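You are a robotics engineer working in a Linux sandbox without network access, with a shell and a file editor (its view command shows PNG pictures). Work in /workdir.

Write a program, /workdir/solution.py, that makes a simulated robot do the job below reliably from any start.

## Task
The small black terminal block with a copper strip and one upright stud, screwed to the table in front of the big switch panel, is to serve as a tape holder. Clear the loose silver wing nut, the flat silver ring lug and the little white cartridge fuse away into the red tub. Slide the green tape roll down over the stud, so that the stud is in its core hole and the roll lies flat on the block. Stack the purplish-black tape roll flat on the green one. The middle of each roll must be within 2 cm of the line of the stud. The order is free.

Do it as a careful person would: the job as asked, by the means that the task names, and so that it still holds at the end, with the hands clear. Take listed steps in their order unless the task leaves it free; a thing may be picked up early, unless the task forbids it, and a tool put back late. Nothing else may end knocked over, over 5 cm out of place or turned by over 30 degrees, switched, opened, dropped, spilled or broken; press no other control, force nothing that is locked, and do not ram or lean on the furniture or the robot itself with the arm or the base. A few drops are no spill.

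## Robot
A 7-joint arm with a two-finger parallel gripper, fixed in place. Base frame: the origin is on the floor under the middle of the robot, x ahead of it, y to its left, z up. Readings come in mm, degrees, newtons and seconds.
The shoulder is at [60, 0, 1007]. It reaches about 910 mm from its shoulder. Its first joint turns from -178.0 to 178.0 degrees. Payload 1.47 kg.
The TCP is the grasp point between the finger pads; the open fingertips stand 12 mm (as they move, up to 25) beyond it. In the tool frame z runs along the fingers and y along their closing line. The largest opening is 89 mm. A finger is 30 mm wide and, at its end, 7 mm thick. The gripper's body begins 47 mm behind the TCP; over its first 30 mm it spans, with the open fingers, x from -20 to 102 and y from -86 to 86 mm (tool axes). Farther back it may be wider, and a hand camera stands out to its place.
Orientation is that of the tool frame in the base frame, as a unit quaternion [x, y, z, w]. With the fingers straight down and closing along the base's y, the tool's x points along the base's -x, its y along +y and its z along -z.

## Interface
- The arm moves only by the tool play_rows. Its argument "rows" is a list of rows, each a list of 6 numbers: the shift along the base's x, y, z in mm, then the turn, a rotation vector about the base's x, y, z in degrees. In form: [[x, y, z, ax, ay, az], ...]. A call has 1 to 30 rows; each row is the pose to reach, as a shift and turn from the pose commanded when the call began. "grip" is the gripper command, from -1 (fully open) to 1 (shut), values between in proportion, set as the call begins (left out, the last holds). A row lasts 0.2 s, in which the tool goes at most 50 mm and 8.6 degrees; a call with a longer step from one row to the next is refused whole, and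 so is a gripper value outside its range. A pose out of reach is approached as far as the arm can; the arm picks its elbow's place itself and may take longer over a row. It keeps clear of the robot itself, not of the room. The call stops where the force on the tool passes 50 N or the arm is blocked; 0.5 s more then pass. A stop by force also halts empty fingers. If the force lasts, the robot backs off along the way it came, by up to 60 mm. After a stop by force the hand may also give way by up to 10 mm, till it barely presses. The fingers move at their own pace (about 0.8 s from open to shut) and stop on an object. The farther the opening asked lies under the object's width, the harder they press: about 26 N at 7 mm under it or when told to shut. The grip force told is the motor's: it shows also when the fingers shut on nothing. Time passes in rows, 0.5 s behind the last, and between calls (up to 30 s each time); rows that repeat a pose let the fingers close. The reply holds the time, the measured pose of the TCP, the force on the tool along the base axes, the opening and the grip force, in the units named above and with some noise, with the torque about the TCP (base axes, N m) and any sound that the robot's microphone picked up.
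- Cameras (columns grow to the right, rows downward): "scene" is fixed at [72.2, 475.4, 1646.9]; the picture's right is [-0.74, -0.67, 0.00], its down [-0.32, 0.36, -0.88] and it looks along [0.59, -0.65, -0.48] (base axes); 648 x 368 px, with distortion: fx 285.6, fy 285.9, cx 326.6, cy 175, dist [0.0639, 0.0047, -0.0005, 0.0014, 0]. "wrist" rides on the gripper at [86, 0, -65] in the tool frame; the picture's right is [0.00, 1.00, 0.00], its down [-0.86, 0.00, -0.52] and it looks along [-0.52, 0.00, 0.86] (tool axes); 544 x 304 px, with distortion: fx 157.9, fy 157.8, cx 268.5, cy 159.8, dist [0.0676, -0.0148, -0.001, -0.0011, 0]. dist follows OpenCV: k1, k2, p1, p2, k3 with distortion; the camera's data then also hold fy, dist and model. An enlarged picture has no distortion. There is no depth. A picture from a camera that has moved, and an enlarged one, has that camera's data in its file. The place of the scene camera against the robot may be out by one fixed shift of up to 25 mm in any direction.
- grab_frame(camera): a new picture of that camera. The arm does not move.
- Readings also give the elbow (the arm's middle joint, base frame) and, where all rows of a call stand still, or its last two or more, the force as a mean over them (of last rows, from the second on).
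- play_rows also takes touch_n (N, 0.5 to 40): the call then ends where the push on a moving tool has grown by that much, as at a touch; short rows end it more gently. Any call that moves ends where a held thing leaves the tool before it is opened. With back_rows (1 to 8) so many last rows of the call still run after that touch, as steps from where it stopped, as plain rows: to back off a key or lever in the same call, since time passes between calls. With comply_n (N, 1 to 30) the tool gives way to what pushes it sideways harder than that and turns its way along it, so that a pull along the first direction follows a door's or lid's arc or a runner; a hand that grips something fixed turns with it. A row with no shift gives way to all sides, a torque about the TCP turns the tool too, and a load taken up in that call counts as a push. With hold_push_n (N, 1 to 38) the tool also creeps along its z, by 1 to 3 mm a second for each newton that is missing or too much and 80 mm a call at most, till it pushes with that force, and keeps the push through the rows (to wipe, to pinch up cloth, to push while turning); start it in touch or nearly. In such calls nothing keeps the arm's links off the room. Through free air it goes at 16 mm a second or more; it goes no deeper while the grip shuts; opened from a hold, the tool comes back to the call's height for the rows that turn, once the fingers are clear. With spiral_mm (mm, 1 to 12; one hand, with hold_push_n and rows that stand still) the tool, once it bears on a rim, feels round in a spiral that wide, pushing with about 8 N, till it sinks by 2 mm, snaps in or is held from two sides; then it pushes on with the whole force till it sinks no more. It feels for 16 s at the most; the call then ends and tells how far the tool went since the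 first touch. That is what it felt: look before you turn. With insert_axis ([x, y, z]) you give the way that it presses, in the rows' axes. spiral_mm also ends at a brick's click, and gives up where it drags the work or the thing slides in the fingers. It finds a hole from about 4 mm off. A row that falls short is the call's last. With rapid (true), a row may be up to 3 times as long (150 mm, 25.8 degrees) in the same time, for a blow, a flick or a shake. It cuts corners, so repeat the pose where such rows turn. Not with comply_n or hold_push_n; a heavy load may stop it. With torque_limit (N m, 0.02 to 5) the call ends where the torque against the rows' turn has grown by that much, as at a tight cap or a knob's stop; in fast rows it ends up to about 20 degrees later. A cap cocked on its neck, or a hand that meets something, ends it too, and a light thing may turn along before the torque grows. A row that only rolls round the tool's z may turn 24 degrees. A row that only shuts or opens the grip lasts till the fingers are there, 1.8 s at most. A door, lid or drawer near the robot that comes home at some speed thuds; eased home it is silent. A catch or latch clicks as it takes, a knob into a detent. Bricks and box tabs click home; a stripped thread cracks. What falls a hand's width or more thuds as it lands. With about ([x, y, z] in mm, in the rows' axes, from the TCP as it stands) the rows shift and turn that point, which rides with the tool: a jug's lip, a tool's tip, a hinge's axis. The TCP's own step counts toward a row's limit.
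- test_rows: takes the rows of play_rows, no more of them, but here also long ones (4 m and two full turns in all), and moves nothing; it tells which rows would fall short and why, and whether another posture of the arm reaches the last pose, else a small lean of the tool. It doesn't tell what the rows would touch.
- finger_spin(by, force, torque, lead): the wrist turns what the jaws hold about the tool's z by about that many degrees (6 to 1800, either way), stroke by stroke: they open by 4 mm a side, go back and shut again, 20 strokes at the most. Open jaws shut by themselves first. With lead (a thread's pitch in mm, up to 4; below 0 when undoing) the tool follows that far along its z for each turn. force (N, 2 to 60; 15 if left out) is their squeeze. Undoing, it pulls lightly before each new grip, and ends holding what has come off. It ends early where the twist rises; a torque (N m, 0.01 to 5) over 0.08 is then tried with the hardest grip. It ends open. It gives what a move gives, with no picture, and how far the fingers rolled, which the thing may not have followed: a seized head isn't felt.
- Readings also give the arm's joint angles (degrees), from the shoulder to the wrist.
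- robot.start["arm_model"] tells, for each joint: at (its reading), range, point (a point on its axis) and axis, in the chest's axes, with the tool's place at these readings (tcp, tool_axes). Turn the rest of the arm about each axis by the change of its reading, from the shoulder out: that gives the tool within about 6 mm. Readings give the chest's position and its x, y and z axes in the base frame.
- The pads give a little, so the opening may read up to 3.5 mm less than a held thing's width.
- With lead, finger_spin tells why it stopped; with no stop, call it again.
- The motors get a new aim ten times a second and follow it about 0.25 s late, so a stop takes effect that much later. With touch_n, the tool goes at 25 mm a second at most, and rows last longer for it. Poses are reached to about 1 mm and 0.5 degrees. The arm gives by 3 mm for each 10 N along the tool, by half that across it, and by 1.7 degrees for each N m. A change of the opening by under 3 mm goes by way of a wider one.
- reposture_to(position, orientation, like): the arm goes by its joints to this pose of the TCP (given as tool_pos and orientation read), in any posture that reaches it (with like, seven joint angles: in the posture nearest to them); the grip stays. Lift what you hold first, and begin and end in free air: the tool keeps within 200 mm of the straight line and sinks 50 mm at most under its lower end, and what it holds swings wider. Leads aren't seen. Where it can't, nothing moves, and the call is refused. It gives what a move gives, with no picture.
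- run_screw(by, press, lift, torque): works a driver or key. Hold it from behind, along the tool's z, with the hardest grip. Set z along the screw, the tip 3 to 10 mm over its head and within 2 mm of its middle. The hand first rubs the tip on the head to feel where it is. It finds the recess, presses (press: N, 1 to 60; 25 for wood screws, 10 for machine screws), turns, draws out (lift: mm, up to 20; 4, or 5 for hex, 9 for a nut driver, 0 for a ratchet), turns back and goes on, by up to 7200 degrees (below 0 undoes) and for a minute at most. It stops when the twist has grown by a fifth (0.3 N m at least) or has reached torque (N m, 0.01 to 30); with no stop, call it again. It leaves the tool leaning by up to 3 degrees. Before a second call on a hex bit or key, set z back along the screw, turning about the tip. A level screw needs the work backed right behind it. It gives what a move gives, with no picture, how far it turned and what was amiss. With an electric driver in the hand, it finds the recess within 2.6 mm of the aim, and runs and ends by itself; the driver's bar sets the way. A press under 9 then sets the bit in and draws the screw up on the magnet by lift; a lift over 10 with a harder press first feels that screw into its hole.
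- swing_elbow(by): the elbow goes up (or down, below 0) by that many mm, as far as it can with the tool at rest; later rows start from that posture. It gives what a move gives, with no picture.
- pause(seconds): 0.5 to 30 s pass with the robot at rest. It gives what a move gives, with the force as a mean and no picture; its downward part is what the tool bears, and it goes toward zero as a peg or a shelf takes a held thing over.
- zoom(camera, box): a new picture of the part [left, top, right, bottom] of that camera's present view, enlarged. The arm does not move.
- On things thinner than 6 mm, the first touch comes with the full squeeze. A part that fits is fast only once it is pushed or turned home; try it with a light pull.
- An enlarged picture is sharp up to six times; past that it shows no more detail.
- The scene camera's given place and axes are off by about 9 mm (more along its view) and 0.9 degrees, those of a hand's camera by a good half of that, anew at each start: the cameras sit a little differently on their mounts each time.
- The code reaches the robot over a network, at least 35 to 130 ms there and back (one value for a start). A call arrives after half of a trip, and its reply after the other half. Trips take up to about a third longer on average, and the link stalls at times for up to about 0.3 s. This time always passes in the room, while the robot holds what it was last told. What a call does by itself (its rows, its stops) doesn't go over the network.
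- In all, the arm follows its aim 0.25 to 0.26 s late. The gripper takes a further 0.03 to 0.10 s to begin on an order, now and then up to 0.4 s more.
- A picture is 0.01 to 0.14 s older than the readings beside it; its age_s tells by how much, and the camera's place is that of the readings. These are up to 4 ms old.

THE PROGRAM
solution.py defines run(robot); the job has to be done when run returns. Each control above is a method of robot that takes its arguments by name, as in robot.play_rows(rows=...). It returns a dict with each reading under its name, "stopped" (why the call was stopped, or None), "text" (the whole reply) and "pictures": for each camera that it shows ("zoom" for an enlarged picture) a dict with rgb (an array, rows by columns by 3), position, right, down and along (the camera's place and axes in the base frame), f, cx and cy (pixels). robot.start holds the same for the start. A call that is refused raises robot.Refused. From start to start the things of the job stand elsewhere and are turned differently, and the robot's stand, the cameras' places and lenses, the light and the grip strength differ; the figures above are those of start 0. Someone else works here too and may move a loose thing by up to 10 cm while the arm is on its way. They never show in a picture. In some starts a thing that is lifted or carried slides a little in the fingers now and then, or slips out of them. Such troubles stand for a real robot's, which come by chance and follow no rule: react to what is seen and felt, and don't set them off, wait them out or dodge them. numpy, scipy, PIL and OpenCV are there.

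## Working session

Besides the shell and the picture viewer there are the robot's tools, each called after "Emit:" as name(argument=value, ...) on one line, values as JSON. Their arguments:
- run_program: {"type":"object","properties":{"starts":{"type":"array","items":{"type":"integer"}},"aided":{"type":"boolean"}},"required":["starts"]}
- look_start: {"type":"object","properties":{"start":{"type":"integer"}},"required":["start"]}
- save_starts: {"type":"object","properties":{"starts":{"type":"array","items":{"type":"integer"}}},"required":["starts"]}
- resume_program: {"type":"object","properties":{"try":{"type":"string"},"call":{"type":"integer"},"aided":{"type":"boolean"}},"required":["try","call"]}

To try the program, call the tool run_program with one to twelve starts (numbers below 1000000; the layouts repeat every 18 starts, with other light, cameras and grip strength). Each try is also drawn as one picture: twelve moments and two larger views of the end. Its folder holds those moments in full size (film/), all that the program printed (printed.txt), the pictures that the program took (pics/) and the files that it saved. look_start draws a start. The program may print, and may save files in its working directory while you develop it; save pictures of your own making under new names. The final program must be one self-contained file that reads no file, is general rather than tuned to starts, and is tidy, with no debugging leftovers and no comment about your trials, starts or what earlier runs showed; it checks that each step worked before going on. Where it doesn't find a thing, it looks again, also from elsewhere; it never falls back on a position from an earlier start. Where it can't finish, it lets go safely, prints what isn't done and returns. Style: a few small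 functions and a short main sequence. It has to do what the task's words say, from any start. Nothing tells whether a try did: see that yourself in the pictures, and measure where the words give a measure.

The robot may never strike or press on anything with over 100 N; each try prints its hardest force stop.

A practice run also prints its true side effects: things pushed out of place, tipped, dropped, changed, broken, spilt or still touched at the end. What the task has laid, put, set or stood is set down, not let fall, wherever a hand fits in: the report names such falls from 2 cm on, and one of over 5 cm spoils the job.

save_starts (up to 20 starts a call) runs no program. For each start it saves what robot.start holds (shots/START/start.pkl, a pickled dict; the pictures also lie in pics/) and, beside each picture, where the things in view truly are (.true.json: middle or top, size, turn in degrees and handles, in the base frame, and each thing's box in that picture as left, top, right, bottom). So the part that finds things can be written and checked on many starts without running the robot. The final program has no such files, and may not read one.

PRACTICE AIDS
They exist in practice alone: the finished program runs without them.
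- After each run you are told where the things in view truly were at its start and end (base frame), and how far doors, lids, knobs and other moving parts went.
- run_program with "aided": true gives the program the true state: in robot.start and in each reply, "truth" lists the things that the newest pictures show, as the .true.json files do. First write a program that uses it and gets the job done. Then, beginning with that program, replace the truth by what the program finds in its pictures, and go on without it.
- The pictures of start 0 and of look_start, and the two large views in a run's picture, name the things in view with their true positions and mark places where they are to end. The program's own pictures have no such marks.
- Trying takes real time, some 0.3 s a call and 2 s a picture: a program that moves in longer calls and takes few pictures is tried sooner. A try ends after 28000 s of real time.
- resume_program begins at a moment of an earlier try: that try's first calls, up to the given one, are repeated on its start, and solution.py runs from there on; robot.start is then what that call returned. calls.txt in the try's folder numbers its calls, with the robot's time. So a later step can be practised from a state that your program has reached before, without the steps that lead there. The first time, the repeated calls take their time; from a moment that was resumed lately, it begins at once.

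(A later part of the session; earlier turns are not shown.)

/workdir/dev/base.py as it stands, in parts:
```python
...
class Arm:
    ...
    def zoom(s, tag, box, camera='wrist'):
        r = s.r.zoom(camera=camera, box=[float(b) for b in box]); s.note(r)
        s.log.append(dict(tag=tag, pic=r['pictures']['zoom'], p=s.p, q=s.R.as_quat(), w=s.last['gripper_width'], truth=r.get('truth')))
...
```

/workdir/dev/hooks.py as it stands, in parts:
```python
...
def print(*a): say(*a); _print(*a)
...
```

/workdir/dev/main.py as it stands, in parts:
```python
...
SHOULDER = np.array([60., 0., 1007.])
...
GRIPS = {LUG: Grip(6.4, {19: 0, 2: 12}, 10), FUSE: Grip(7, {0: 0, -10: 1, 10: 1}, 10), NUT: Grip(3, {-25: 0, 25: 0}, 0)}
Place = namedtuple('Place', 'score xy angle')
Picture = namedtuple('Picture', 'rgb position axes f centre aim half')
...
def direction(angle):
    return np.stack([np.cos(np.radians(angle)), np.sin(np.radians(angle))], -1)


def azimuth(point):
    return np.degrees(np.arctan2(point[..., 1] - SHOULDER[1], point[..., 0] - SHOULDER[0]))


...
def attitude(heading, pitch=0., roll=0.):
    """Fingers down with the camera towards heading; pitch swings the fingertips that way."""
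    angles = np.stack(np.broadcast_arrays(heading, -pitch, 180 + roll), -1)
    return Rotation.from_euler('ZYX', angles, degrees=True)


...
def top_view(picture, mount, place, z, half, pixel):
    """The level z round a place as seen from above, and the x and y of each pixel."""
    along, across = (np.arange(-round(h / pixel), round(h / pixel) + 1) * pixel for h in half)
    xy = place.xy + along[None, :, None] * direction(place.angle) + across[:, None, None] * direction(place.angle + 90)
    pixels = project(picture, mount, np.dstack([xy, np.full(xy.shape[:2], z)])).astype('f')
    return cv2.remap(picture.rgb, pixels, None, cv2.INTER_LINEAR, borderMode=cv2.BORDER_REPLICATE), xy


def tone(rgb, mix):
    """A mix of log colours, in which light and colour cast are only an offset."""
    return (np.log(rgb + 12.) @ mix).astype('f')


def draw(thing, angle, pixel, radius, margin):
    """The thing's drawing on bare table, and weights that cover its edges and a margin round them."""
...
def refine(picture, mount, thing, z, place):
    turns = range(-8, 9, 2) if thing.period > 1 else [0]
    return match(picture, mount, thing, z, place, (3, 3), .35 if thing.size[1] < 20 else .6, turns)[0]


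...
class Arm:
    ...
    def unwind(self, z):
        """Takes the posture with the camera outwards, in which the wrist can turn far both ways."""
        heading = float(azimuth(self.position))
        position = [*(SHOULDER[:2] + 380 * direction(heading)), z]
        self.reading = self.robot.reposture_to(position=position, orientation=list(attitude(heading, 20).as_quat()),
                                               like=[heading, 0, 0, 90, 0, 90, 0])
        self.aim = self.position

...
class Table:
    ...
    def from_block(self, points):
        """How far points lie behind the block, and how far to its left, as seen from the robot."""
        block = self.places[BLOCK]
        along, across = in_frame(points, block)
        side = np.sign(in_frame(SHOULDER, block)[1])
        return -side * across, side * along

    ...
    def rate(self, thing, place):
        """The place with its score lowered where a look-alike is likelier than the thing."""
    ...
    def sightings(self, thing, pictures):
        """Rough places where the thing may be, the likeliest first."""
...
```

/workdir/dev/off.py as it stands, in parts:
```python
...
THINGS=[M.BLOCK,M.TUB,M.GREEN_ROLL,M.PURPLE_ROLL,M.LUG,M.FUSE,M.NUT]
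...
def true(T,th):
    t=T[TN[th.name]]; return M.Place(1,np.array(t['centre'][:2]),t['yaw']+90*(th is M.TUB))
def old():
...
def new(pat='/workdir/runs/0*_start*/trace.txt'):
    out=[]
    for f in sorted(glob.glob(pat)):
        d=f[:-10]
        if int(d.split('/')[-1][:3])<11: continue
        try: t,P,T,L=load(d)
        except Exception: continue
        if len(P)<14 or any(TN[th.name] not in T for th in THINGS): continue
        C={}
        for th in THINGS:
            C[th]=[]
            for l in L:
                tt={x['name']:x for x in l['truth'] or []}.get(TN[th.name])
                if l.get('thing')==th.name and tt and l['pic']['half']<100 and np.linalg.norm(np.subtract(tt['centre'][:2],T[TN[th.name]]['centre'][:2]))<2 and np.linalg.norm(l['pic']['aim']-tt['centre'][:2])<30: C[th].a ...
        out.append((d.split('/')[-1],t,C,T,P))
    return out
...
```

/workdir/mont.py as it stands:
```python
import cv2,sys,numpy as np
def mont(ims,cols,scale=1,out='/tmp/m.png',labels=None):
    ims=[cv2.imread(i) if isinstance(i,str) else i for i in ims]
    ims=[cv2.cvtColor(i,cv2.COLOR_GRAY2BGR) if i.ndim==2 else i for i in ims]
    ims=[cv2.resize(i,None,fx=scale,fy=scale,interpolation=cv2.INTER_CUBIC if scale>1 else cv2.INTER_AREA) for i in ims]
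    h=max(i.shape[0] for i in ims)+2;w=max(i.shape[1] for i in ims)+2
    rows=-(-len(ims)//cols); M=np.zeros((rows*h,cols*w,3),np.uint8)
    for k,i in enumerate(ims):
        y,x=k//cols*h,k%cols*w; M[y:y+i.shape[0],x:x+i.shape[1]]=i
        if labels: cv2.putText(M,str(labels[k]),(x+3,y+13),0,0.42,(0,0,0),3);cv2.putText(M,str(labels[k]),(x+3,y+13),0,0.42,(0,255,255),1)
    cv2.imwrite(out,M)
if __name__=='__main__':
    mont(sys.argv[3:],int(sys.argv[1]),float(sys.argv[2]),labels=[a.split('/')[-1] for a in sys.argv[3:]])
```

Emit:
run_program(starts=[3,22,35,34,32,28], aided=true)

```text
start 3: the program ran to its end; ended at 328 s after 219 calls; force stops 0; side effects: none; picture: runs/015_start3/film.png
truly, at the start (base frame, mm): wing nut middle [406.0, -347.0, 949.0], turned 147.0 degrees; dead cell tub middle [387.0, -457.0, 962.0], turned -149.0 degrees; ring lug middle [402.0, -52.0, 943.0], turned -105.0 degrees; cartridge fuse middle [725.0, 55.0, 943.0], turned -107.0 degrees; insulating tape middle [549.0, -16.0, 949.0], turned -91.0 degrees; terminal post middle [690.0, 0.0, 953.0], turned -90.0 degrees; tape roll middle [482.0, -139.0, 950.0], turned 15.0 degrees
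truly, at the end (base frame, mm): wing nut middle [463.0, -421.0, 954.0], turned 123.0 degrees; dead cell tub middle [460.0, -439.0, 962.0], turned -151.0 degrees; ring lug middle [460.0, -443.0, 947.0], turned 119.0 degrees; cartridge fuse middle [475.0, -429.0, 947.0], turned 119.0 degrees; insulating tape middle [690.0, 0.0, 964.0], turned -90.0 degrees; terminal post middle [690.0, 0.0, 953.0], turned -90.0 degrees; tape roll middle [689.0, 0.0, 984.0], turned 36.0 degrees; test key middle [668.0, -480.0, 968.0], slid to -0.0 (shut 0.0, open 3.0); AA cell middle [667.0, -320.0, 951.0], turned -90.0 degrees; AA cell middle [690.0, -320.0, 951.0], turned -90.0 degrees; cell tray middle [690.0, -320.0, 951.0], turned -90.0 degrees; cell tester middle [710.0, -460.0, 958.0], turned -90.0 degrees; AA cell middle [713.0, -320.0, 951.0], turned -90.0 degrees; minus contact middle [745.0, -432.0, 969.0], slid to -0.0 (shut 0.0, open 4.0); machine screw middle [675.0, -196.0, 948.0], turned -92.0 degrees; screw tray middle [690.0, -180.0, 951.0], turned -90.0 degrees
truly, parts that move: test key slides from 0 (shut) to 3 (open) mm: -0 at the start, -0 to -0 on the way, -0 at the end; minus contact slides from 0 (shut) to 4 (open) mm: -0 at the start, -0 to -0 on the way, -0 at the end; main switch turns from 0 (shut) to 90 (open) degrees: 0 at the start, 0 to 0 on the way, 0 at the end; nav lamp switch turns from -15 (shut) to 15 (open) degrees: -15 at the start, -15 to -15 on the way, -15 at the end; blower switch turns from -15 (shut) to 15 (open) degrees: -15 at the start, -15 to -15 on the way, -15 at the end; top tool cabinet drawer slides from 0 (shut) to 375 (open) mm: 0 at the start, 0 to 0 on the way, 0 at the end; blower fan turns from 0 (shut) to 360 (open) degrees: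 0 at the start, 0 to 0 on the way, 0 at the end

start 22: the program ran to its end; ended at 1149 s after 950 calls; force stops 0; side effects: dead cell tub tipped; ring lug on the floor; dead cell tub was pushed out of place; dead cell tub was dropped, not set down; picture: runs/015_start22/film.png
truly, at the start (base frame, mm): wing nut middle [395.0, 394.0, 949.0], turned 171.0 degrees; dead cell tub middle [555.0, 42.0, 962.0], turned 112.0 degrees; ring lug middle [524.0, 571.0, 943.0], turned 38.0 degrees; cartridge fuse middle [456.0, 542.0, 943.0], turned 15.0 degrees; insulating tape middle [318.0, 491.0, 949.0], turned -86.0 degrees; terminal post middle [382.0, 594.0, 953.0], turned -45.0 degrees; tape roll middle [187.0, 433.0, 950.0], turned 171.0 degrees
truly, at the end (base frame, mm): wing nut middle [395.0, 394.0, 949.0], turned 171.0 degrees; cartridge fuse middle [456.0, 542.0, 943.0], turned 15.0 degrees; insulating tape middle [381.0, 594.0, 964.0], turned -84.0 degrees; terminal post middle [382.0, 594.0, 953.0], turned -45.0 degrees; tape roll middle [382.0, 593.0, 984.0], turned 163.0 degrees; machine screw middle [478.0, 473.0, 948.0], turned -57.0 degrees; main switch middle [527.0, 704.0, 1028.0], turned to 0.0 degrees (shut 0.0, open 90.0); machine screw middle [501.0, 496.0, 948.0], turned -37.0 degrees; nav lamp switch middle [572.0, 642.0, 1020.0], turned to -15.0 degrees (shut -15.0, open 15.0); screw tray middle [509.0, 467.0, 951.0], turned -45.0 degrees; machine screw middle [510.0, 444.0, 948.0], turned -47.0 degrees; machine screw middle [532.0, 468.0, 948.0], turned -27.0 degrees; blower switch middle [614.0, 600.0, 1020.0], turned to -15.0 degrees (shut -15.0, open 15.0); scorched fuse middle [661.0, 555.0, 1026.0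], turned -45.0 degrees; AA cell middle [592.0, 351.0, 951.0], turned -45.0 degrees; new fuse middle [707.0, 509.0, 1026.0], turned -45.0 degrees
truly, parts that move: test key slides from 0 (shut) to 3 (open) mm: -0 at the start, -0 to -0 on the way, -0 at the end; plus contact slides from 0 (shut) to 0 (open) mm: -0 at the start, -0 to -0 on the way, -0 at the end; minus contact slides from 0 (shut) to 4 (open) mm: -0 at the start, -0 to -0 on the way, -0 at the end; main switch turns from 0 (shut) to 90 (open) degrees: 0 at the start, 0 to 0 on the way, 0 at the end; nav lamp switch turns from -15 (shut) to 15 (open) degrees: -15 at the start, -15 to -15 on the way, -15 at the end; blower switch turns from -15 (shut) to 15 (open) degrees: -15 at the start, -15 to -15 on the way, -15 at the end
Setback: the tub is not to be seen
Setback: the tub is not to be seen
Setback: the tub is not to be seen
Setback: the tub is not to be seen
Setback: the tub is not to be seen
Setback: the tub is not to be seen
Setback: the tub is not to be seen
Setback: the tub is not to be seen
Setback: the tub is not to be seen
Setback: the tub is not to be seen
Setback: the tub is not to be seen
Setback: the tub is not to be seen
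Setback: the tub is not to be seen
Setback: the tub is not to be seen
Setback: the tub is not to be seen
Setback: the tub is not to be seen
Setback: the tub is not to be seen
Setback: the tub is not to be seen
Setback: the tub is not to be seen
Setback: the tub is not to be seen
Setback: the tub is not to be seen
Setback: the tub is not to be seen
Setback: the tub is not to be seen
Setback: the tub is not to be seen
Not done: stow the ring lug
Not done: stow the fuse
Not done: stow the wing nut

start 35: the program ran to its end; ended at 237 s after 145 calls; force stops 0; side effects: none; picture: runs/015_start35/film.png
truly, at the start (base frame, mm): wing nut middle [426.0, -440.0, 949.0], turned -63.0 degrees; dead cell tub middle [226.0, -612.0, 962.0], turned -50.0 degrees; ring lug middle [503.0, -591.0, 943.0], turned 148.0 degrees; cartridge fuse middle [491.0, -365.0, 943.0], turned -99.0 degrees; insulating tape middle [372.0, -362.0, 949.0], turned 180.0 degrees; terminal post middle [523.0, -452.0, 953.0], turned -135.0 degrees; tape roll middle [108.0, -412.0, 950.0], turned -137.0 degrees
truly, at the end (base frame, mm): wing nut middle [226.0, -594.0, 952.0], turned -141.0 degrees; dead cell tub middle [226.0, -612.0, 962.0], turned -50.0 degrees; ring lug middle [221.0, -616.0, 947.0], turned 38.0 degrees; cartridge fuse middle [216.0, -597.0, 947.0], turned -143.0 degrees; insulating tape middle [523.0, -452.0, 964.0], turned -174.0 degrees; terminal post middle [523.0, -452.0, 953.0], turned -135.0 degrees; tape roll middle [523.0, -452.0, 984.0], turned -101.0 degrees; AA cell middle [281.0, -663.0, 951.0], turned -135.0 degrees; AA cell middle [297.0, -679.0, 951.0], turned -135.0 degrees; cell tray middle [297.0, -679.0, 951.0],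 turned -135.0 degrees; machine screw middle [374.0, -580.0, 948.0], turned -137.0 degrees; AA cell middle [313.0, -695.0, 951.0], turned -135.0 degrees; screw tray middle [396.0, -580.0, 951.0], turned -135.0 degrees; machine screw middle [402.0, -549.0, 948.0], turned -147.0 degrees; machine screw middle [397.0, -603.0, 948.0], turned -117.0 degrees; test key middle [168.0, -776.0, 968.0], slid to -0.0 (shut 0.0, open 3.0)
truly, parts that move: main switch turns from 0 (shut) to 90 (open) degrees: 0 at the start, 0 to 0 on the way, 0 at the end; test key slides from 0 (shut) to 3 (open) mm: -0 at the start, -0 to -0 on the way, -0 at the end; plus contact slides from 0 (shut) to 0 (open) mm: -0 at the start, -0 to -0 on the way, -0 at the end; minus contact slides from 0 (shut) to 4 (open) mm: -0 at the start, -0 to -0 on the way, -0 at the end

start 34: the program ran to its end; ended at 249 s after 148 calls; force stops 0; side effects: none; picture: runs/015_start34/film.png
truly, at the start (base frame, mm): wing nut middle [536.0, -101.0, 949.0], turned -104.0 degrees; dead cell tub middle [412.0, -423.0, 962.0], turned -167.0 degrees; ring lug middle [596.0, -367.0, 943.0], turned -95.0 degrees; cartridge fuse middle [732.0, -31.0, 943.0], turned -43.0 degrees; insulating tape middle [549.0, -13.0, 949.0], turned -4.0 degrees; terminal post middle [690.0, 0.0, 953.0], turned -90.0 degrees; tape roll middle [498.0, -225.0, 950.0], turned -128.0 degrees; machine screw middle [672.0, -154.0, 948.0], turned -102.0 degrees; machine screw middle [674.0, -196.0, 948.0], turned -92.0 degrees; screw tray middle [690.0, -180.0, 951.0], turned -90.0 degrees; machine screw middle [705.0, -154.0, 948.0], turned -82.0 degrees; machine screw middle [707.0, -196.0, 948.0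], turned -72.0 degrees
truly, at the end (base frame, mm): wing nut middle [376.0, -349.0, 964.0], turned 104.0 degrees; dead cell tub middle [379.0, -360.0, 962.0], turned -166.0 degrees; ring lug middle [377.0, -353.0, 947.0], turned -76.0 degrees; cartridge fuse middle [378.0, -353.0, 952.0], turned -77.0 degrees; insulating tape middle [692.0, -1.0, 964.0], turned -4.0 degrees; terminal post middle [690.0, 0.0, 953.0], turned -90.0 degrees; tape roll middle [690.0, 0.0, 984.0], turned -99.0 degrees; AA cell middle [667.0, -320.0, 951.0], turned -90.0 degrees; AA cell middle [690.0, -320.0, 951.0], turned -90.0 degrees; cell tray middle [690.0, -320.0, 951.0], turned -90.0 degrees; test key middle [668.0, -480.0, 968.0], slid to -0.0 (shut 0.0, open 3.0); machine screw middle [674.0, -196.0, 948.0], turned -92.0 degrees; machine screw middle [672.0, -154.0, 948.0], turned -102.0 degrees; AA cell middle [713.0, -320.0, 951.0], turned -90.0 degrees; screw tray middle [690.0, -180.0, 951.0], turned -90.0 degrees
truly, parts that move: top tool cabinet drawer slides from 0 (shut) to 375 (open) mm: 0 at the start, 0 to 0 on the way, 0 at the end; main switch turns from 0 (shut) to 90 (open) degrees: 0 at the start, 0 to 0 on the way, 0 at the end; nav lamp switch turns from -15 (shut) to 15 (open) degrees: -15 at the start, -15 to -15 on the way, -15 at the end; blower switch turns from -15 (shut) to 15 (open) degrees: -15 at the start, -15 to -15 on the way, -15 at the end; test key slides from 0 (shut) to 3 (open) mm: -0 at the start, -0 to -0 on the way, -0 at the end; minus contact slides from 0 (shut) to 4 (open) mm: -0 at the start, -0 to -0 on the way, -0 at the end; plus contact slides from 0 (shut) to 0 (open) mm: -0 at the start, -0 to -0 on the way, -0 at the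 end

start 32: the program ran to its end; ended at 236 s after 147 calls; force stops 0; side effects: none; picture: runs/015_start32/film.png
truly, at the start (base frame, mm): wing nut middle [434.0, 96.0, 949.0], turned -70.0 degrees; dead cell tub middle [388.0, 305.0, 962.0], turned -105.0 degrees; ring lug middle [304.0, 510.0, 943.0], turned 120.0 degrees; cartridge fuse middle [489.0, 543.0, 943.0], turned -144.0 degrees; insulating tape middle [290.0, 368.0, 949.0], turned 49.0 degrees; terminal post middle [382.0, 523.0, 953.0], turned -45.0 degrees; tape roll middle [136.0, 301.0, 950.0], turned -44.0 degrees
truly, at the end (base frame, mm): wing nut middle [379.0, 321.0, 955.0], turned -15.0 degrees; dead cell tub middle [388.0, 305.0, 962.0], turned -105.0 degrees; ring lug middle [379.0, 308.0, 947.0], turned -14.0 degrees; cartridge fuse middle [387.0, 288.0, 947.0], turned 165.0 degrees; insulating tape middle [382.0, 524.0, 964.0], turned 47.0 degrees; terminal post middle [382.0, 523.0, 953.0], turned -45.0 degrees; tape roll middle [382.0, 523.0, 984.0], turned -66.0 degrees; machine screw middle [478.0, 402.0, 948.0], turned -57.0 degrees; machine screw middle [509.0, 374.0, 948.0], turned -47.0 degrees; screw tray middle [509.0, 396.0, 951.0], turned -45.0 degrees; machine screw middle [501.0, 425.0, 948.0], turned -37.0 degrees; machine screw middle [532.0, 398.0, 948.0], turned -27.0 degrees; AA cell middle [592.0, 281.0, 951.0], turned -45.0 degrees; AA cell middle [608.0, 297.0, 951.0], turned -45.0 degrees; cell tray middle [608.0, 297.0, 951.0], turned -45.0 degrees; AA cell middle [624.0, 313.0, 951.0], turned -45.0 degrees
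truly, parts that move: test key slides from 0 (shut) to 3 (open) mm: -0 at the start, -0 to -0 on the way, -0 at the end; plus contact slides from 0 (shut) to 0 (open) mm: -0 at the start, -0 to -0 on the way, -0 at the end; minus contact slides from 0 (shut) to 4 (open) mm: -0 at the start, -0 to -0 on the way, -0 at the end; main switch turns from 0 (shut) to 90 (open) degrees: 0 at the start, 0 to 0 on the way, 0 at the end; nav lamp switch turns from -15 (shut) to 15 (open) degrees: -15 at the start, -15 to -15 on the way, -15 at the end; blower switch turns from -15 (shut) to 15 (open) degrees: -15 at the start, -15 to -15 on the way, -15 at the end

start 28: the program ran to its end; ended at 242 s after 146 calls; force stops 0; side effects: none; picture: runs/015_start28/film.png
truly, at the start (base frame, mm): wing nut middle [502.0, 347.0, 949.0], turned -52.0 degrees; dead cell tub middle [618.0, -46.0, 962.0], turned -122.0 degrees; ring lug middle [407.0, 96.0, 943.0], turned -177.0 degrees; cartridge fuse middle [467.0, 403.0, 943.0], turned 153.0 degrees; insulating tape middle [385.0, 328.0, 949.0], turned 168.0 degrees; terminal post middle [488.0, 488.0, 953.0], turned -45.0 degrees; tape roll middle [619.0, 165.0, 950.0], turned -135.0 degrees
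truly, at the end (base frame, mm): wing nut middle [610.0, -41.0, 958.0], turned 149.0 degrees; dead cell tub middle [618.0, -46.0, 962.0], turned -122.0 degrees; ring lug middle [619.0, -47.0, 947.0], turned 149.0 degrees; cartridge fuse middle [628.0, -33.0, 947.0], turned 144.0 degrees; insulating tape middle [489.0, 488.0, 964.0], turned 166.0 degrees; terminal post middle [488.0, 488.0, 953.0], turned -45.0 degrees; tape roll middle [486.0, 487.0, 984.0], turned -102.0 degrees; test key middle [812.0, 133.0, 968.0], slid to -0.0 (shut 0.0, open 3.0); AA cell middle [698.0, 246.0, 951.0], turned -45.0 degrees; AA cell middle [714.0, 262.0, 951.0], turned -45.0 degrees; cell tester middle [827.0, 177.0, 958.0], turned -45.0 degrees; cell tray middle [714.0, 262.0, 951.0], turned -45.0 degrees; AA cell middle [730.0, 278.0, 951.0], turned -45.0 degrees; minus contact middle [832.0, 221.0, 969.0], slid to -0.0 (shut 0.0, open 4.0)
truly, parts that move: test key slides from 0 (shut) to 3 (open) mm: -0 at the start, -0 to -0 on the way, -0 at the end; plus contact slides from 0 (shut) to 0 (open) mm: -0 at the start, -0 to -0 on the way, -0 at the end; minus contact slides from 0 (shut) to 4 (open) mm: -0 at the start, -0 to -0 on the way, -0 at the end; blower switch turns from -15 (shut) to 15 (open) degrees: -15 at the start, -15 to -15 on the way, -15 at the end; nav lamp switch turns from -15 (shut) to 15 (open) degrees: -15 at the start, -15 to -15 on the way, -15 at the end; main switch turns from 0 (shut) to 90 (open) degrees: 0 at the start, 0 to 0 on the way, 0 at the end; blower fan turns from 0 (shut) to 360 (open) degrees: 0 at the start, 0 to 0 on the way, 0 at the end
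```

```bash
cd /workdir; python3 dev/summ.py runs/015_start{3,35,34,32,28}; head -40 runs/015_start22/trace.txt | cut -c1-190
```

```text
== 015_start3
   calib [ 0.5  6.7 -1.6  0.2  0.2  0.2] z 939.8 err [-0.  0.] 0 z953.0 tilt0
     tray ring lug 0.35 fuse 0.50 wing nut 0.42 green roll 0.14 purple roll 0.21
     tray ring lug 0.46 fuse 0.58 wing nut 0.45 green roll 0.28 purple roll 0.24
   [57 p21] inspect tub [ 387.5 -460.5] -> None
   [86 p30] inspect fuse [ 734.7 -345. ] -> None
   [94 p34] inspect fuse [ 703.3 -362.6] -> None
   [100 p37] inspect fuse [ 675.2 -189.6] -> None
   [102 p38] inspect fuse [ 662.4 -310.8] -> None
   [106 p40] inspect fuse [ 711.3 -333. ] -> None
   [112 p43] inspect fuse [ 728.2 -198.4] -> None
   [118 p46] inspect fuse [ 706.1 -291. ] -> None
   move err rms [1.1 1.4 1.3] joints [ -58.7  -58.6  -55.6   47.3  -23.    30.3  -92.1 1201.7] [  71.5   39.    32.   154.6   25.8   98.1   92.8 1305.2]
   sight bloc .79/.44 tub .76/.34 gree .95/.37 purp .83/.58 lug .74/.49 fuse .59/.57 nut .69/.50
   close termin 0.74/6.3 tub 0.75/0.8 ring l 0.83/0.5 fuse 0.68/0.5 wing n 0.89/0.3 green  0.94/0.6 purple 0.81/0.4
   changed 0 2517 0 1322 0 1574 | ring(85,15,0) tub(-14,15,0) fuse(67,15,0) tub(-13,15,0) wing(7,-15,0) tub(-13,-5,0) gree(2,10,0) purp(-2,10,0)
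== 015_start35
   calib [ 0.2  2.1  3.1  0.2 -0.   0.1] z 939.8 err [-0.  -0.1] 1 z953.0 tilt0
     tray ring lug 0.49 fuse 0.46 wing nut 0.41 green roll 0.15 purple roll 0.21
     tray ring lug 0.51 fuse 0.50 wing nut 0.46 green roll 0.23 purple roll 0.22
   ANGLE   [96 p30] inspect wing nut [ 426. -438.] -> ('0.90', '[ 425.4 -439.7]', -58) err [-0.6  0.3] 5 z949.0 tilt0
   move err rms [1.  1.  1.1] joints [ -97.4  -42.7  -51.9   58.2  -19.1   29.8  -92.8 1202.3] [  72.3   38.8   31.6  146.4   23.    82.5   91.3 1305.7]
   sight bloc .68/.45 tub .78/.46 gree .94/.40 purp .89/.59 lug .77/.49 fuse .79/.58 nut .75/.51
   close termin 0.78/2.8 tub 0.86/0.9 ring l 0.89/0.7 fuse 0.77/0.8 wing n 0.90/0.7 green  0.94/1.1 purple 0.82/0.6
   changed 0 2304 0 1218 0 1472 | ring(22,20,0) tub(-66,20,0) fuse(-59,15,0) tub(-65,15,0) wing(-7,15,0) tub(-64,15,0) gree(-1,10,0) purp(3,10,0)
== 015_start34
   calib [ 6.4 -2.3  4.1  0.   0.   0.1] z 939.7 err [-0.5 -0.1] 1 z953.0 tilt0
     tray ring lug 0.39 fuse 0.46 wing nut 0.40 green roll 0.14 purple roll 0.22
     tray ring lug 0.44 fuse 0.53 wing nut 0.46 green roll 0.31 purple roll 0.24
   [56 p21] inspect tub [ 411.7 -423.2] -> None
   move err rms [1.2 1.1 1.3] joints [ -59.4  -42.6  -51.3   61.   -23.2   30.2  -91.8 1216.6] [  72.4   35.3   31.9  144.9   21.7   88.3   91.6 1306.8]
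   sight bloc .76/.45 tub .73/.53 gree .92/.36 purp .85/.47 lug .78/.48 fuse .69/.52 nut .67/.56
   close termin 0.79/6.3 tub 0.90/0.3 ring l 0.89/1.1 fuse 0.75/0.3 wing n 0.87/0.6 green  0.94/0.7 purple 0.83/0.8
   changed 0 2426 0 553 0 563 | ring(-60,15,0) tub(-27,15,0) fuse(-41,15,0) tub(-27,15,0) wing(81,-15,0) tub(-27,-10,0) gree(2,10,0) purp(-3,10,0)
== 015_start32
   calib [ -0.   -2.2 -11.    0.3  -0.2  -0.3] z 939.8 err [-0.3  0.1] -1 z953.0 tilt0
     tray ring lug 0.39 fuse 0.49 wing nut 0.40 green roll 0.13 purple roll 0.20
     tray ring lug 0.52 fuse 0.49 wing nut 0.47 green roll 0.30 purple roll 0.25
   move err rms [0.6 0.5 0.6] joints [ -59.4  -69.3  -50.7   65.6  -22.2   35.1  -92.4 1158.3] [  90.9   35.2   57.2  155.9   24.3   85.7   89.5 1304.8]
   sight bloc .73/.47 tub .83/.37 gree .92/.37 purp .81/.56 lug .80/.53 fuse .75/.52 nut .65/.48
   close termin 0.71/4.8 tub 0.91/0.6 ring l 0.89/0.4 fuse 0.74/0.6 wing n 0.89/0.7 green  0.95/0.9 purple 0.80/0.6
   changed 0 2264 0 1049 0 7185 | ring(54,15,0) tub(-57,15,0) fuse(-16,15,0) tub(-58,15,0) wing(-79,-15,0) tub(-56,-15,0) gree(2,10,0) purp(4,10,0)
== 015_start28
   calib [ 0.7  1.3 -3.3  0.1 -0.2  0.1] z 939.8 err [-0.5 -0.2] 0 z953.0 tilt0
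     tray ring lug 0.44 fuse 0.50 wing nut 0.54 green roll 0.14 purple roll 0.21
     tray ring lug 0.50 fuse 0.49 wing nut 0.46 green roll 0.27 purple roll 0.26
   move err rms [1.4 1.6 1.7] joints [ -60.7  -56.5  -49.3   64.1  -25.8   31.6  -89.9 1210. ] [  69.3   29.6   48.1  152.4   23.3   95.2   95.5 1308.3]
   sight bloc .69/.47 tub .81/.41 gree .93/.38 purp .76/.59 lug .84/.51 fuse .83/.51 nut .72/.52
   close termin 0.78/0.5 tub 0.78/0.8 ring l 0.93/0.5 fuse 0.81/1.3 wing n 0.90/0.4 green  0.94/0.9 purple 0.82/0.6
   changed 0 2338 0 1262 0 889 | ring(-12,15,0) tub(-28,15,0) fuse(-71,15,0) tub(-25,15,0) wing(87,-15,0) tub(-25,-10,0) gree(5,10,0) purp(4,10,0)
  sight 14 terminal block 0.74 [384.  590.2] err [ 2.  -3.8] -1 z953.0 tilt0 next 0.49 [560.   42.5]
  [36 p14] inspect terminal block [384.  590.2] -> ('0.67', '[381.9 592.2]', 135) err [-0.1 -1.8] 0 z953.0 tilt0
  shut 0.0 18.9 [ 365.7  609.4 1032.2]
  [40] feel 14.9 [-1.3  0.2 14.9] w 0.0
calib [ -0.7   2.1 -14.1   0.4  -0.2   0.3] z 939.9 err [-0.1 -0.3] 0 z953.0 tilt0
  sight 14 tub 0.87 [555.  40.] err [ 0. -2.] -2 z962.0 tilt0 next 0.39 [700. 230.]
  sight 14 green roll 0.93 [320.1 493.4] err [2.1 2.4] 0 z949.0 tilt0 next 0.37 [727.  272.4]
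  sight 14 purple roll 0.84 [187.7 432.8] err [ 0.7 -0.2] 0 z950.0 tilt0 next 0.49 [551.8  24.3]
  sight 14 ring lug 0.78 [526.7 571.7] err [2.7 0.7] 4 z943.0 tilt0 next 0.47 [658.8 346.2]
  sight 14 fuse 0.80 [457.2 543.4] err [1.2 1.4] -1 z943.0 tilt0 next 0.52 [690.  242.5]
  sight 14 wing nut 0.70 [395.5 394.1] err [0.5 0.1] 73 z949.0 tilt0 next 0.50 [502.6 522.6]
  tray ring lug 0.35 fuse 0.77 wing nut 0.40 green roll 0.14 purple roll 0.20
  tray ring lug 0.52 fuse 0.51 wing nut 0.46 green roll 0.25 purple roll 0.24
  [56 p21] inspect tub [555.  40.] -> ('0.89', '[555.   41.9]', 23) err [ 0.  -0.1] 1 z962.0 tilt0
  changed 0
  [58 p22] inspect ring lug [526.7 571.7] -> ('0.87', '[524.7 571.3]', 397) err [0.7 0.3] -1 z943.0 tilt0
  choose ring lug [534.3 578.5 945. ] hpr [  36.8   20.  -180. ] az 51 cost 16.0 crowd 0.0
  [62] feel 5.2 [0.3 0.1 5.2] w 17.7
  shut 10.1 27.7 [527.7 573.4 968.7]
  [66 p23] inspect tub [555.   41.9] -> ('0.89', '[555.6  42.2]', 23) err [0.6 0.2] 1 z962.0 tilt0
  choose tub [565.   46.2 957. ] hpr [ 22.8  20.  180. ] az 5 cost 16.2 crowd 0.0
  [68] feel 0.4 [-0.1  0.1  0.4] w 10.1
  [73 p24] inspect tub [555.6  42.2] -> None 
  sight 1 tub 0.38 [559.7 288.4] err [ 63.7 252.4] -50 z1173.0 tilt0 next 0.36 [462.1  79.4]
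  sight 14 tub 0.45 [360.5 464.6] err [211.5 -98.4] 73 z1174.0 tilt0 next 0.41 [557.2 191.6]
Setback: the tub is not to be seen
   ~~ call 131 ['heard: thud, thud']
  sight 14 tub 0.44 [157.6 302.8] err [372.6 950.8] 17 z25.0 tilt90 next 0.43 [246.4 262.4]
Setback: the tub is not to be seen
  sight 14 tub 0.39 [695.  232.5] err [910.  880.5] 83 z25.0 tilt90 next 0.38 [737.5 305.9]
Setback: the tub is not to be seen
  sight 14 tub 0.39 [700. 230.] err [915. 878.] 83 z25.0 tilt90 next 0.36 [568.3 323.5]
Setback: the tub is not to be seen
  sight 14 tub 0.39 [697.5 230. ] err [912.5 878. ] 83 z25.0 tilt90 next 0.39 [737.5 305.9]
Setback: the tub is not to be seen
  sight 14 tub 0.38 [700. 230.] err [915. 878.] 83 z25.0 tilt90 next 0.36 [568.3 323.5]
Setback: the tub is not to be seen
  sight 14 tub 0.39 [737.5 305.9] err [952.5 953.9] -90 z25.0 tilt90 next 0.39 [697.5 230. ]
Setback: the tub is not to be seen
  sight 14 tub 0.39 [700. 230.] err [915. 878.] 83 z25.0 tilt90 next 0.36 [569.6 321.4]
```

```bash
cd /workdir; cat > solution.py <<'E'
import numpy as np
def run(robot):
    def tub():
        r=robot.zoom(camera='wrist',box=[170,130,370,304])
        return [(t['name'][:8],t['centre'],t.get('yaw')) for t in r['truth'] if t['name'] in('dead cell tub','ring lug')]
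    print(robot.start['tool_pos'],robot.start['gripper_width'],tub())
    for w in (13.5,17,20,13.5,9,15,9,14,9):
        r=robot.play_rows(rows=[[0]*6]*3,grip=1-2*w/89); print(w,'->',r['gripper_width'],r['grip_force'],r['force'])
        if w>10:
            r=robot.play_rows(rows=[[0,0,k,0,0,0] for k in (4,8,12,12)]); print('   up',r['gripper_width'],tub())
            r=robot.play_rows(rows=[[0,0,-k,0,0,0] for k in (4,8,12,12)])
E
```

```text
(no output)
```

Emit:
resume_program(try="015_start22", call=68, aided=true)

```text
start 22: the program ran to its end; ended at 139 s after 28 calls; force stops 0; side effects: none; picture: runs/016_start22/film.png
truly, at the start (base frame, mm): wing nut middle [395.0, 394.0, 949.0], turned 171.0 degrees; dead cell tub middle [555.0, 42.0, 962.0], turned 112.0 degrees; ring lug middle [524.0, 571.0, 943.0], turned 38.0 degrees; cartridge fuse middle [456.0, 542.0, 943.0], turned 15.0 degrees; insulating tape middle [318.0, 491.0, 949.0], turned -86.0 degrees; terminal post middle [382.0, 594.0, 953.0], turned -45.0 degrees; tape roll middle [187.0, 433.0, 950.0], turned 171.0 degrees
truly, at the end (base frame, mm): wing nut middle [395.0, 394.0, 949.0], turned 171.0 degrees; dead cell tub middle [555.0, 42.0, 962.0], turned 112.0 degrees; ring lug middle [553.0, 42.0, 947.0], turned 23.0 degrees; cartridge fuse middle [456.0, 542.0, 943.0], turned 15.0 degrees; insulating tape middle [318.0, 491.0, 949.0], turned -86.0 degrees; terminal post middle [382.0, 594.0, 953.0], turned -45.0 degrees; tape roll middle [187.0, 433.0, 950.0], turned 171.0 degrees; test key middle [706.0, 239.0, 968.0], slid to -0.0 (shut 0.0, open 3.0); cell tester middle [721.0, 283.0, 958.0], turned -45.0 degrees; battery cable stub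 middle [848.0, 99.0, 950.0], turned -37.0 degrees; AA cell middle [592.0, 351.0, 951.0], turned -45.0 degrees; cell tray middle [608.0, 368.0, 951.0], turned -45.0 degrees; AA cell middle [608.0, 368.0, 951.0], turned -45.0 degrees; battery cable stub middle [880.0, 145.0, 950.0], turned -49.0 degrees; AA cell middle [624.0, 384.0, 951.0], turned -45.0 degrees; silicone work mat middle [955.0, 92.0, 941.0], turned -45.0 degrees
truly, parts that move: test key slides from 0 (shut) to 3 (open) mm: -0 at the start, -0 to -0 on the way, -0 at the end; main switch turns from 0 (shut) to 90 (open) degrees: 0 at the start, 0 to 0 on the way, 0 at the end; nav lamp switch turns from -15 (shut) to 15 (open) degrees: -15 at the start, -15 to -15 on the way, -15 at the end; blower switch turns from -15 (shut) to 15 (open) degrees: -15 at the start, -15 to -15 on the way, -15 at the end
[556.8, 42.9, 980.6] 10.1 [('dead cel', [555.0, 42.0, 962.0], 112.0), ('ring lug', [553.0, 41.0, 955.0], 24.0)]
13.5 -> 14.0 0.0 [-0.5, 0.1, 0.0]
   up 14.0 [('dead cel', [555.0, 42.0, 962.0], 112.0), ('ring lug', [553.0, 41.0, 947.0], 23.0)]
17 -> 15.9 0.1 [0.2, -1.0, 0.4]
   up 15.9 [('dead cel', [555.0, 42.0, 975.0], 112.0), ('ring lug', [553.0, 42.0, 959.0], 23.0)]
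20 -> 16.2 0.1 [-0.1, -0.3, 0.6]
   up 16.2 [('dead cel', [555.0, 42.0, 974.0], 112.0), ('ring lug', [553.0, 42.0, 959.0], 23.0)]
13.5 -> 12.4 0.1 [0.1, -0.4, -0.6]
   up 12.4 [('dead cel', [555.0, 42.0, 962.0], 112.0), ('ring lug', [553.0, 42.0, 947.0], 23.0)]
9 -> 9.4 0.0 [-0.4, 0.6, 0.7]
15 -> 14.9 0.1 [0.1, 0.7, 0.4]
   up 14.9 [('dead cel', [555.0, 42.0, 962.0], 112.0), ('ring lug', [552.0, 42.0, 947.0], 24.0)]
9 -> 8.5 0.1 [-0.1, -0.2, 0.1]
14 -> 13.5 0.1 [-0.1, 0.0, -0.8]
   up 13.5 [('dead cel', [555.0, 42.0, 962.0], 112.0), ('ring lug', [553.0, 42.0, 947.0], 23.0)]
9 -> 9.1 0.1 [0.1, 0.2, 0.0]
```

```bash
cd /workdir/dev; python3 - <<'E'
s=open('off.py').read()
s=s.replace("        out.append((d.split('/')[-1],t,C,T,P))","        C['tray']=[M.Picture(**l['pic']) for l in L if l.get('tray')]\n        out.append((d.split('/')[-1],t,C,T,P))")
open('off.py','w').write(s)
E
cat > opt4.py <<'E'
from off import *
from multiprocessing import Pool
import cv2; cv2.setNumThreads(1)
OLD,NEW=old(),new()
def joint(groups):
    def match(picture, mount, thing, z, around, half, pixel, turns):
        margin = 2 + thing.size[1] / 12
        radius = np.hypot(*thing.size[:2]) / 2 + margin
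        rgb, xy = M.top_view(picture, mount, around, z, np.add(half, radius), pixel)
        G=[[(M.tone(rgb, mix),mix) for mix in g] for g in groups]
        scores = []
        mean=lambda v,k: cv2.matchTemplate(v,k,cv2.TM_CCORR)
        for turn in turns:
            drawing, weights = M.draw(thing, turn, pixel, radius, margin); sc=[]
            for g in G:
                cov=con=spr=0
                for image,mix in g:
                    pattern=M.tone(drawing,mix); pattern=pattern-(pattern*weights).sum()
                    con+=(pattern**2*weights).sum(); spr=spr+(mean(image**2,weights)-mean(image,weights)**2).clip(0); cov=cov+mean(image,pattern*weights)
                sc.append(cov/np.sqrt(con*(spr+con/16)))
            scores.append(np.mean(sc,0))
        best, turn, edge = np.max(scores, 0), np.argmax(scores, 0), len(weights) // 2
        peaks = np.argwhere(best == cv2.dilate(best, np.ones((21, 21))))
        peaks = sorted(map(tuple, peaks), key=lambda peak: -best[peak])[:8]
        return [M.Place(best[peak], xy[peak[0] + edge, peak[1] + edge], around.angle + turns[turn[peak]]) for peak in peaks]
    return match
ORIG=M.match
def score(base,th=None):
    th=th or base
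    if base in M.GRIPS: M.GRIPS[th]=M.GRIPS[base]
    ct,cf,st,sf,rank=[],[],[],[],[]
    for r in OLD+NEW:
        n,t,C,T=r[:4]; p=true(T,base); t.places={o:true(T,o) for o in THINGS[:5] if o is not base}
        for o,pics in C.items():
            for pic in pics[:2 if o=='tray' else 1]:
                if o!='tray' and o is not base and o not in (M.BLOCK,M.NUT,M.LUG,M.FUSE,M.TUB): continue
                for s in t.sightings(th,[pic])[:2]:
                    s=t.rate(th,M.refine(pic,t.mount,th,t.z+th.face,s))
                    if np.linalg.norm(s.xy-p.xy)<6:
                        if o is base: ct.append(s.score)
                    elif np.linalg.norm(s.xy-p.xy)>.7*th.size[0] and not (base is M.TUB and np.linalg.norm(s.xy-p.xy)<160): cf.append((round(float(s.score),2),o if o=='tray' else o.name[:4]))
        if len(r)>4:
            S=t.sightings(th,[q for q in r[4] if base is M.BLOCK or t.from_block(q.aim)[1]<330 and t.from_block(q.aim)[0]>-560]); d=np.array([np.linalg.norm(s.xy-p.xy) for s in S]); sc=np.array([s.score for s in S])
            st.append(max(sc[d<10],default=0)); sf.append(sc[d>max(30,.7*th.size[0])].max()); rank.append(int((sc[d>30]>st[-1]).sum()))
    k=np.argsort(np.array(st)-sf)[:4]
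    return 'close %s (%d) F %s | survey %s F %s rank %s'%(np.sort(ct)[:3],len(ct),' '.join('%s%s'%x for x in sorted(cf)[::-1][:3]),np.array(st)[k],np.array(sf)[k],np.array(rank)[k])
def one(i):
    name,base,groups,*th=VAR[i]
    M.match=joint(groups) if groups else ORIG
    return score(base,*th)
def run(V):
    global VAR; VAR=V
    with Pool(2) as pool:
        for v,r in zip(V,pool.imap(one,range(len(V)))): print(v[1].name[:6],v[0],r,flush=True)
B=np.array(M.BLUENESS); L=np.array(M.LIGHT); G=np.array(M.GREENNESS)
if __name__=='__main__':
    V=[('orig',M.FUSE,None),('BG+L',M.FUSE,[[B,G],[L]]),('B2G+L',M.FUSE,[[B,2*G],[L]]),('B2G+L2G',M.FUSE,[[B,2*G],[L,2*G]]),('B2G.2L',M.FUSE,[[B,2*G,.2*L]]),('B2G.35L',M.FUSE,[[B,2*G,.35*L]]),('B2G.5L',M.FUSE,[[B,2*G,.5*L]]),('B2G',M.FUSE,[[B,2*G]])]
    run(V)
E
time python3 opt4.py
```

```text
fuse orig close [0.68 0.68 0.7 ] (24) F 0.58tray 0.55tray 0.55tray | survey [0.57 0.57 0.7  0.69] F [0.6  0.59 0.58 0.52] rank [1 1 0 0]
fuse BG+L close [0.67 0.68 0.7 ] (24) F 0.52wing 0.51tub 0.51fuse | survey [0.56 0.57 0.7  0.68] F [0.48 0.48 0.55 0.48] rank [0 0 0 0]
fuse B2G+L close [0.67 0.67 0.7 ] (24) F 0.5wing 0.5fuse 0.49tray | survey [0.55 0.56 0.69 0.67] F [0.46 0.46 0.51 0.47] rank [0 0 0 0]
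fuse B2G+L2G close [0.67 0.67 0.7 ] (24) F 0.5wing 0.5fuse 0.49term | survey [0.55 0.56 0.69 0.67] F [0.45 0.45 0.51 0.46] rank [0 0 0 0]
fuse B2G.2L close [0.62 0.63 0.7 ] (24) F 0.56term 0.54tray 0.53tray | survey [0.   0.   0.62 0.71] F [0.58 0.56 0.59 0.58] rank [22 23  0  0]
fuse B2G.35L close [0.57 0.58 0.63] (24) F 0.51fuse 0.5tray 0.5fuse | survey [0.46 0.45 0.62 0.67] F [0.51 0.49 0.51 0.51] rank [1 1 0 0]
fuse B2G.5L close [0.56 0.57 0.61] (24) F 0.5fuse 0.49fuse 0.49fuse | survey [0.48 0.49 0.65 0.65] F [0.46 0.44 0.48 0.48] rank [0 0 0 0]
fuse B2G close [0.75 0.75 0.8 ] (24) F 0.63term 0.62fuse 0.61fuse | survey [0.62 0.61 0.66 0.7 ] F [0.62 0.6  0.63 0.57] rank [0 0 0 0]
real	2m48.703s
user	5m23.544s
sys	0m0.759s
```

```bash
cd /workdir/dev; cat > opt5.py <<'E'
from opt4 import *
V=[]
for th in (M.LUG,M.NUT,M.PURPLE_ROLL,M.BLOCK,M.TUB,M.GREEN_ROLL):
    V+=[('orig',th,None),('C+L',th,[[B,2*G],[L]]),('C',th,[[B,2*G]])]
run(V)
E
time python3 opt5.py
```

```text
ring l orig close [0.81 0.83 0.83] (26) F 0.54wing 0.53wing 0.52wing | survey [0.75 0.74 0.76 0.76] F [0.52 0.49 0.51 0.49] rank [0 0 0 0]
ring l C+L close [0.55 0.57 0.57] (26) F 0.7wing 0.69wing 0.67wing | survey [0.52 0.53 0.54 0.55] F [0.54 0.51 0.51 0.5 ] rank [1 0 0 0]
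ring l C close [0.8  0.82 0.83] (26) F 0.54wing 0.52wing 0.52wing | survey [0.73 0.75 0.76 0.8 ] F [0.48 0.47 0.44 0.48] rank [0 0 0 0]
wing n orig close [0.84 0.86 0.86] (25) F 0.64ring 0.62ring 0.61ring | survey [0.62 0.67 0.67 0.65] F [0.58 0.56 0.55 0.48] rank [0 0 0 0]
wing n C+L close [0.84 0.85 0.86] (25) F 0.63ring 0.61ring 0.6ring | survey [0.67 0.62 0.7  0.69] F [0.55 0.42 0.5  0.48] rank [0 0 0 0]
wing n C close [0.84 0.85 0.87] (25) F 0.61ring 0.6ring 0.6ring | survey [0.54 0.64 0.66 0.67] F [0.55 0.56 0.56 0.55] rank [1 0 0 0]
purple orig close [0.76 0.8  0.8 ] (26) F 0.53tub 0.52wing 0.52tub | survey [0.76 0.82 0.83 0.81] F [0.59 0.59 0.58 0.56] rank [0 0 0 0]
purple C+L close [0.75 0.79 0.79] (26) F 0.5tub 0.49tub 0.49tub | survey [0.72 0.8  0.82 0.82] F [0.54 0.53 0.54 0.54] rank [0 0 0 0]
purple C close [0.88 0.88 0.89] (26) F 0.38tub 0.37tub 0.37tub | survey [0.79 0.84 0.85 0.83] F [0.42 0.43 0.42 0.39] rank [0 0 0 0]
termin orig close [0.76 0.76 0.76] (26) F 0.38wing 0.33tub 0.33tub | survey [0.67 0.71 0.74 0.75] F [0.45 0.47 0.47 0.46] rank [0 0 0 0]
termin C+L close [0.75 0.76 0.76] (26) F 0.33tub 0.33tub 0.33tub | survey [0.66 0.7  0.74 0.74] F [0.45 0.47 0.46 0.45] rank [0 0 0 0]
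termin C close [0.84 0.85 0.85] (26) F 0.47tray 0.45ring 0.43fuse | survey [0.73 0.78 0.76 0.79] F [0.72 0.74 0.69 0.69] rank [0 0 0 0]
tub orig close [0.89 0.89 0.9 ] (22) F 0.44tray 0.39tray 0.39tray | survey [0.68 0.73 0.78 0.76] F [0.39 0.4  0.41 0.38] rank [0 0 0 0]
tub C+L close [0.79 0.8  0.8 ] (22) F 0.39fuse 0.36term 0.35term | survey [0.66 0.69 0.69 0.7 ] F [0.53 0.51 0.5  0.5 ] rank [0 0 0 0]
tub C close [0.88 0.88 0.89] (22) F 0.36tray 0.36tray 0.34tray | survey [0.68 0.75 0.72 0.74] F [0.33 0.36 0.31 0.31] rank [0 0 0 0]
green  orig close [0.95 0.95 0.95] (26) F 0.31tray 0.31ring 0.3tray | survey [0.9  0.94 0.92 0.92] F [0.39 0.4  0.37 0.36] rank [0 0 0 0]
green  C+L close [0.73 0.75 0.76] (26) F 0.21tray 0.2tray 0.2tray | survey [0.67 0.67 0.74 0.75] F [0.21 0.18 0.22 0.22] rank [0 0 0 0]
green  C close [0.92 0.93 0.93] (26) F 0.25tray 0.25ring 0.24tray | survey [0.89 0.89 0.9  0.89] F [0.29 0.29 0.29 0.28] rank [0 0 0 0]
real	3m27.044s
user	6m49.528s
sys	0m0.670s
```

```bash
cd /workdir/dev; grep "move err" ../runs/012_start3/trace.txt; cat main.py > ../solution.py; cat >> ../solution.py <<'E'
def run(robot):
    np.set_printoptions(precision=1,suppress=True)
    arm=Arm(robot); heading = float(azimuth(arm.position))
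    want=np.array([*(SHOULDER[:2] + 380 * direction(heading)), 1180])
    arm.unwind(1180); print('repose',arm.position-want)
    def still():
        arm.reading=robot.play_rows(rows=[[0]*6]*4); return arm.position
    print(' still',still()-want)
    cmd=want.copy()
    for k,(r,a,z,p) in enumerate([(400,-30,1190,20),(400,0,1190,20),(400,30,1190,20),(600,30,1190,20),(600,0,1050,20),(600,0,1020,15),(450,-30,1050,20),(450,-30,1030,15),(700,0,1050,25),(700,0,1030,25)]):
        T=np.r_[SHOULDER[:2]+r*direction(a),z]; R=attitude(a,p); n=9
        rows=[np.r_[T-cmd,(R*arm.rotation.inv()).as_rotvec(degrees=True)]*min(i+1,n)/n for i in range(n+1)]
        arm.reading=robot.play_rows(rows=np.array(rows).tolist()); cmd=T
        e=arm.position-T; print(k,e,still()-T,end=' ')
        if k in(1,2,6): arm.reading=robot.swing_elbow(by=300); print('swing',arm.position-T,still()-T,end='')
        print()
E
```

```text
move err rms [1.  1.2 0.9] joints [ -62.9  -76.2  -56.    47.5  -31.9   30.3  -92.  1126.9] [  76.7   50.2   31.7  159.3   34.6  102.1   92.5 1304.6]
```

Emit:
resume_program(try="012_start2", call=32)

```text
start 2: the program crashed; ended at 36 s after 0 calls; force stops 0; side effects: none; picture: runs/017_start2/film.png
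truly, at the start (base frame, mm): wing nut middle [560.0, 461.0, 949.0], turned 111.0 degrees; dead cell tub middle [478.0, 68.0, 962.0], turned 80.0 degrees; ring lug middle [394.0, 185.0, 943.0], turned 119.0 degrees; cartridge fuse middle [392.0, 613.0, 943.0], turned -150.0 degrees; insulating tape middle [298.0, 422.0, 949.0], turned -43.0 degrees; terminal post middle [382.0, 523.0, 953.0], turned -45.0 degrees; tape roll middle [159.0, 354.0, 950.0], turned 84.0 degrees
truly, at the end (base frame, mm): wing nut middle [560.0, 461.0, 949.0], turned 111.0 degrees; dead cell tub middle [478.0, 68.0, 962.0], turned 80.0 degrees; ring lug middle [394.0, 185.0, 943.0], turned 119.0 degrees; cartridge fuse middle [392.0, 613.0, 943.0], turned -150.0 degrees; insulating tape middle [298.0, 422.0, 949.0], turned -43.0 degrees; terminal post middle [382.0, 523.0, 953.0], turned -45.0 degrees; tape roll middle [159.0, 354.0, 950.0], turned 84.0 degrees; new fuse middle [707.0, 439.0, 1026.0], turned -45.0 degrees; AA cell middle [608.0, 297.0, 951.0], turned -45.0 degrees; AA cell middle [592.0, 281.0, 951.0], turned -45.0 degrees; AA cell middle [624.0, 313.0, 951.0], turned -45.0 degrees; scorched fuse middle [661.0, 485.0, 1026.0], turned -45.0 degrees; cell tray middle [608.0, 297.0, 951.0], turned -45.0 degrees; machine screw middle [509.0, 374.0, 948.0], turned -47.0 degrees; machine screw middle [532.0, 398.0, 948.0], turned -27.0 degrees; screw tray middle [509.0, 396.0, 951.0], turned -45.0 degrees
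truly, parts that move: blower switch turns from -15 (shut) to 15 (open) degrees: -15 at the start, -15 to -15 on the way, -15 at the end; nav lamp switch turns from -15 (shut) to 15 (open) degrees: -15 at the start, -15 to -15 on the way, -15 at the end; float switch turns from 0 (shut) to 35 (open) degrees: -0 at the start, -0 to -0 on the way, -0 at the end
Traceback (most recent call last):
  File "solution.py", line 657, in run
    arm=Arm(robot); heading = float(azimuth(arm.position))
  File "solution.py", line 207, in __init__
    self.robot, self.reading, self.lens = robot, robot.start, robot.start['pictures']['wrist']
                                                              ~~~~~~~~~~~~~~~~~~~~~~~^^^^^^^^^
KeyError: 'wrist'
```

```bash
cd /workdir; wc -l dev/main.py; sed -i 's/^    arm=Arm(robot); heading/    robot.start=robot.grab_frame(camera="wrist"); arm=Arm(robot); heading/' solution.py
```

```text
654 dev/main.py
```

Emit:
resume_program(try="012_start2", call=32)

```text
start 2: the program crashed; ended at 36 s after 1 calls; force stops 0; side effects: none; picture: runs/018_start2/film.png
truly, at the start (base frame, mm): wing nut middle [560.0, 461.0, 949.0], turned 111.0 degrees; dead cell tub middle [478.0, 68.0, 962.0], turned 80.0 degrees; ring lug middle [394.0, 185.0, 943.0], turned 119.0 degrees; cartridge fuse middle [392.0, 613.0, 943.0], turned -150.0 degrees; insulating tape middle [298.0, 422.0, 949.0], turned -43.0 degrees; terminal post middle [382.0, 523.0, 953.0], turned -45.0 degrees; tape roll middle [159.0, 354.0, 950.0], turned 84.0 degrees
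truly, at the end (base frame, mm): wing nut middle [560.0, 461.0, 949.0], turned 111.0 degrees; dead cell tub middle [478.0, 68.0, 962.0], turned 80.0 degrees; ring lug middle [394.0, 185.0, 943.0], turned 119.0 degrees; cartridge fuse middle [392.0, 613.0, 943.0], turned -150.0 degrees; insulating tape middle [298.0, 422.0, 949.0], turned -43.0 degrees; terminal post middle [382.0, 523.0, 953.0], turned -45.0 degrees; tape roll middle [159.0, 354.0, 950.0], turned 84.0 degrees; new fuse middle [707.0, 439.0, 1026.0], turned -45.0 degrees; AA cell middle [608.0, 297.0, 951.0], turned -45.0 degrees; AA cell middle [592.0, 281.0, 951.0], turned -45.0 degrees; AA cell middle [624.0, 313.0, 951.0], turned -45.0 degrees; scorched fuse middle [661.0, 485.0, 1026.0], turned -45.0 degrees; cell tray middle [608.0, 297.0, 951.0], turned -45.0 degrees; machine screw middle [509.0, 374.0, 948.0], turned -47.0 degrees; machine screw middle [532.0, 398.0, 948.0], turned -27.0 degrees; screw tray middle [509.0, 396.0, 951.0], turned -45.0 degrees
Traceback (most recent call last):
  File "solution.py", line 657, in run
    robot.start=robot.grab_frame(camera="wrist"); arm=Arm(robot); heading = float(azimuth(arm.position))
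                                                      ~~~^^^^^^^
  File "solution.py", line 208, in __init__
    self.camera_seat = self.rotation.inv().apply(self.lens['position'] - self.position)
                       ^^^^^^^^^^^^^
  File "solution.py", line 213, in <lambda>
    rotation = property(lambda self: Rotation.from_quat(self.reading['orientation']))
                                                        ~~~~~~~~~~~~^^^^^^^^^^^^^^^
KeyError: 'orientation'
```

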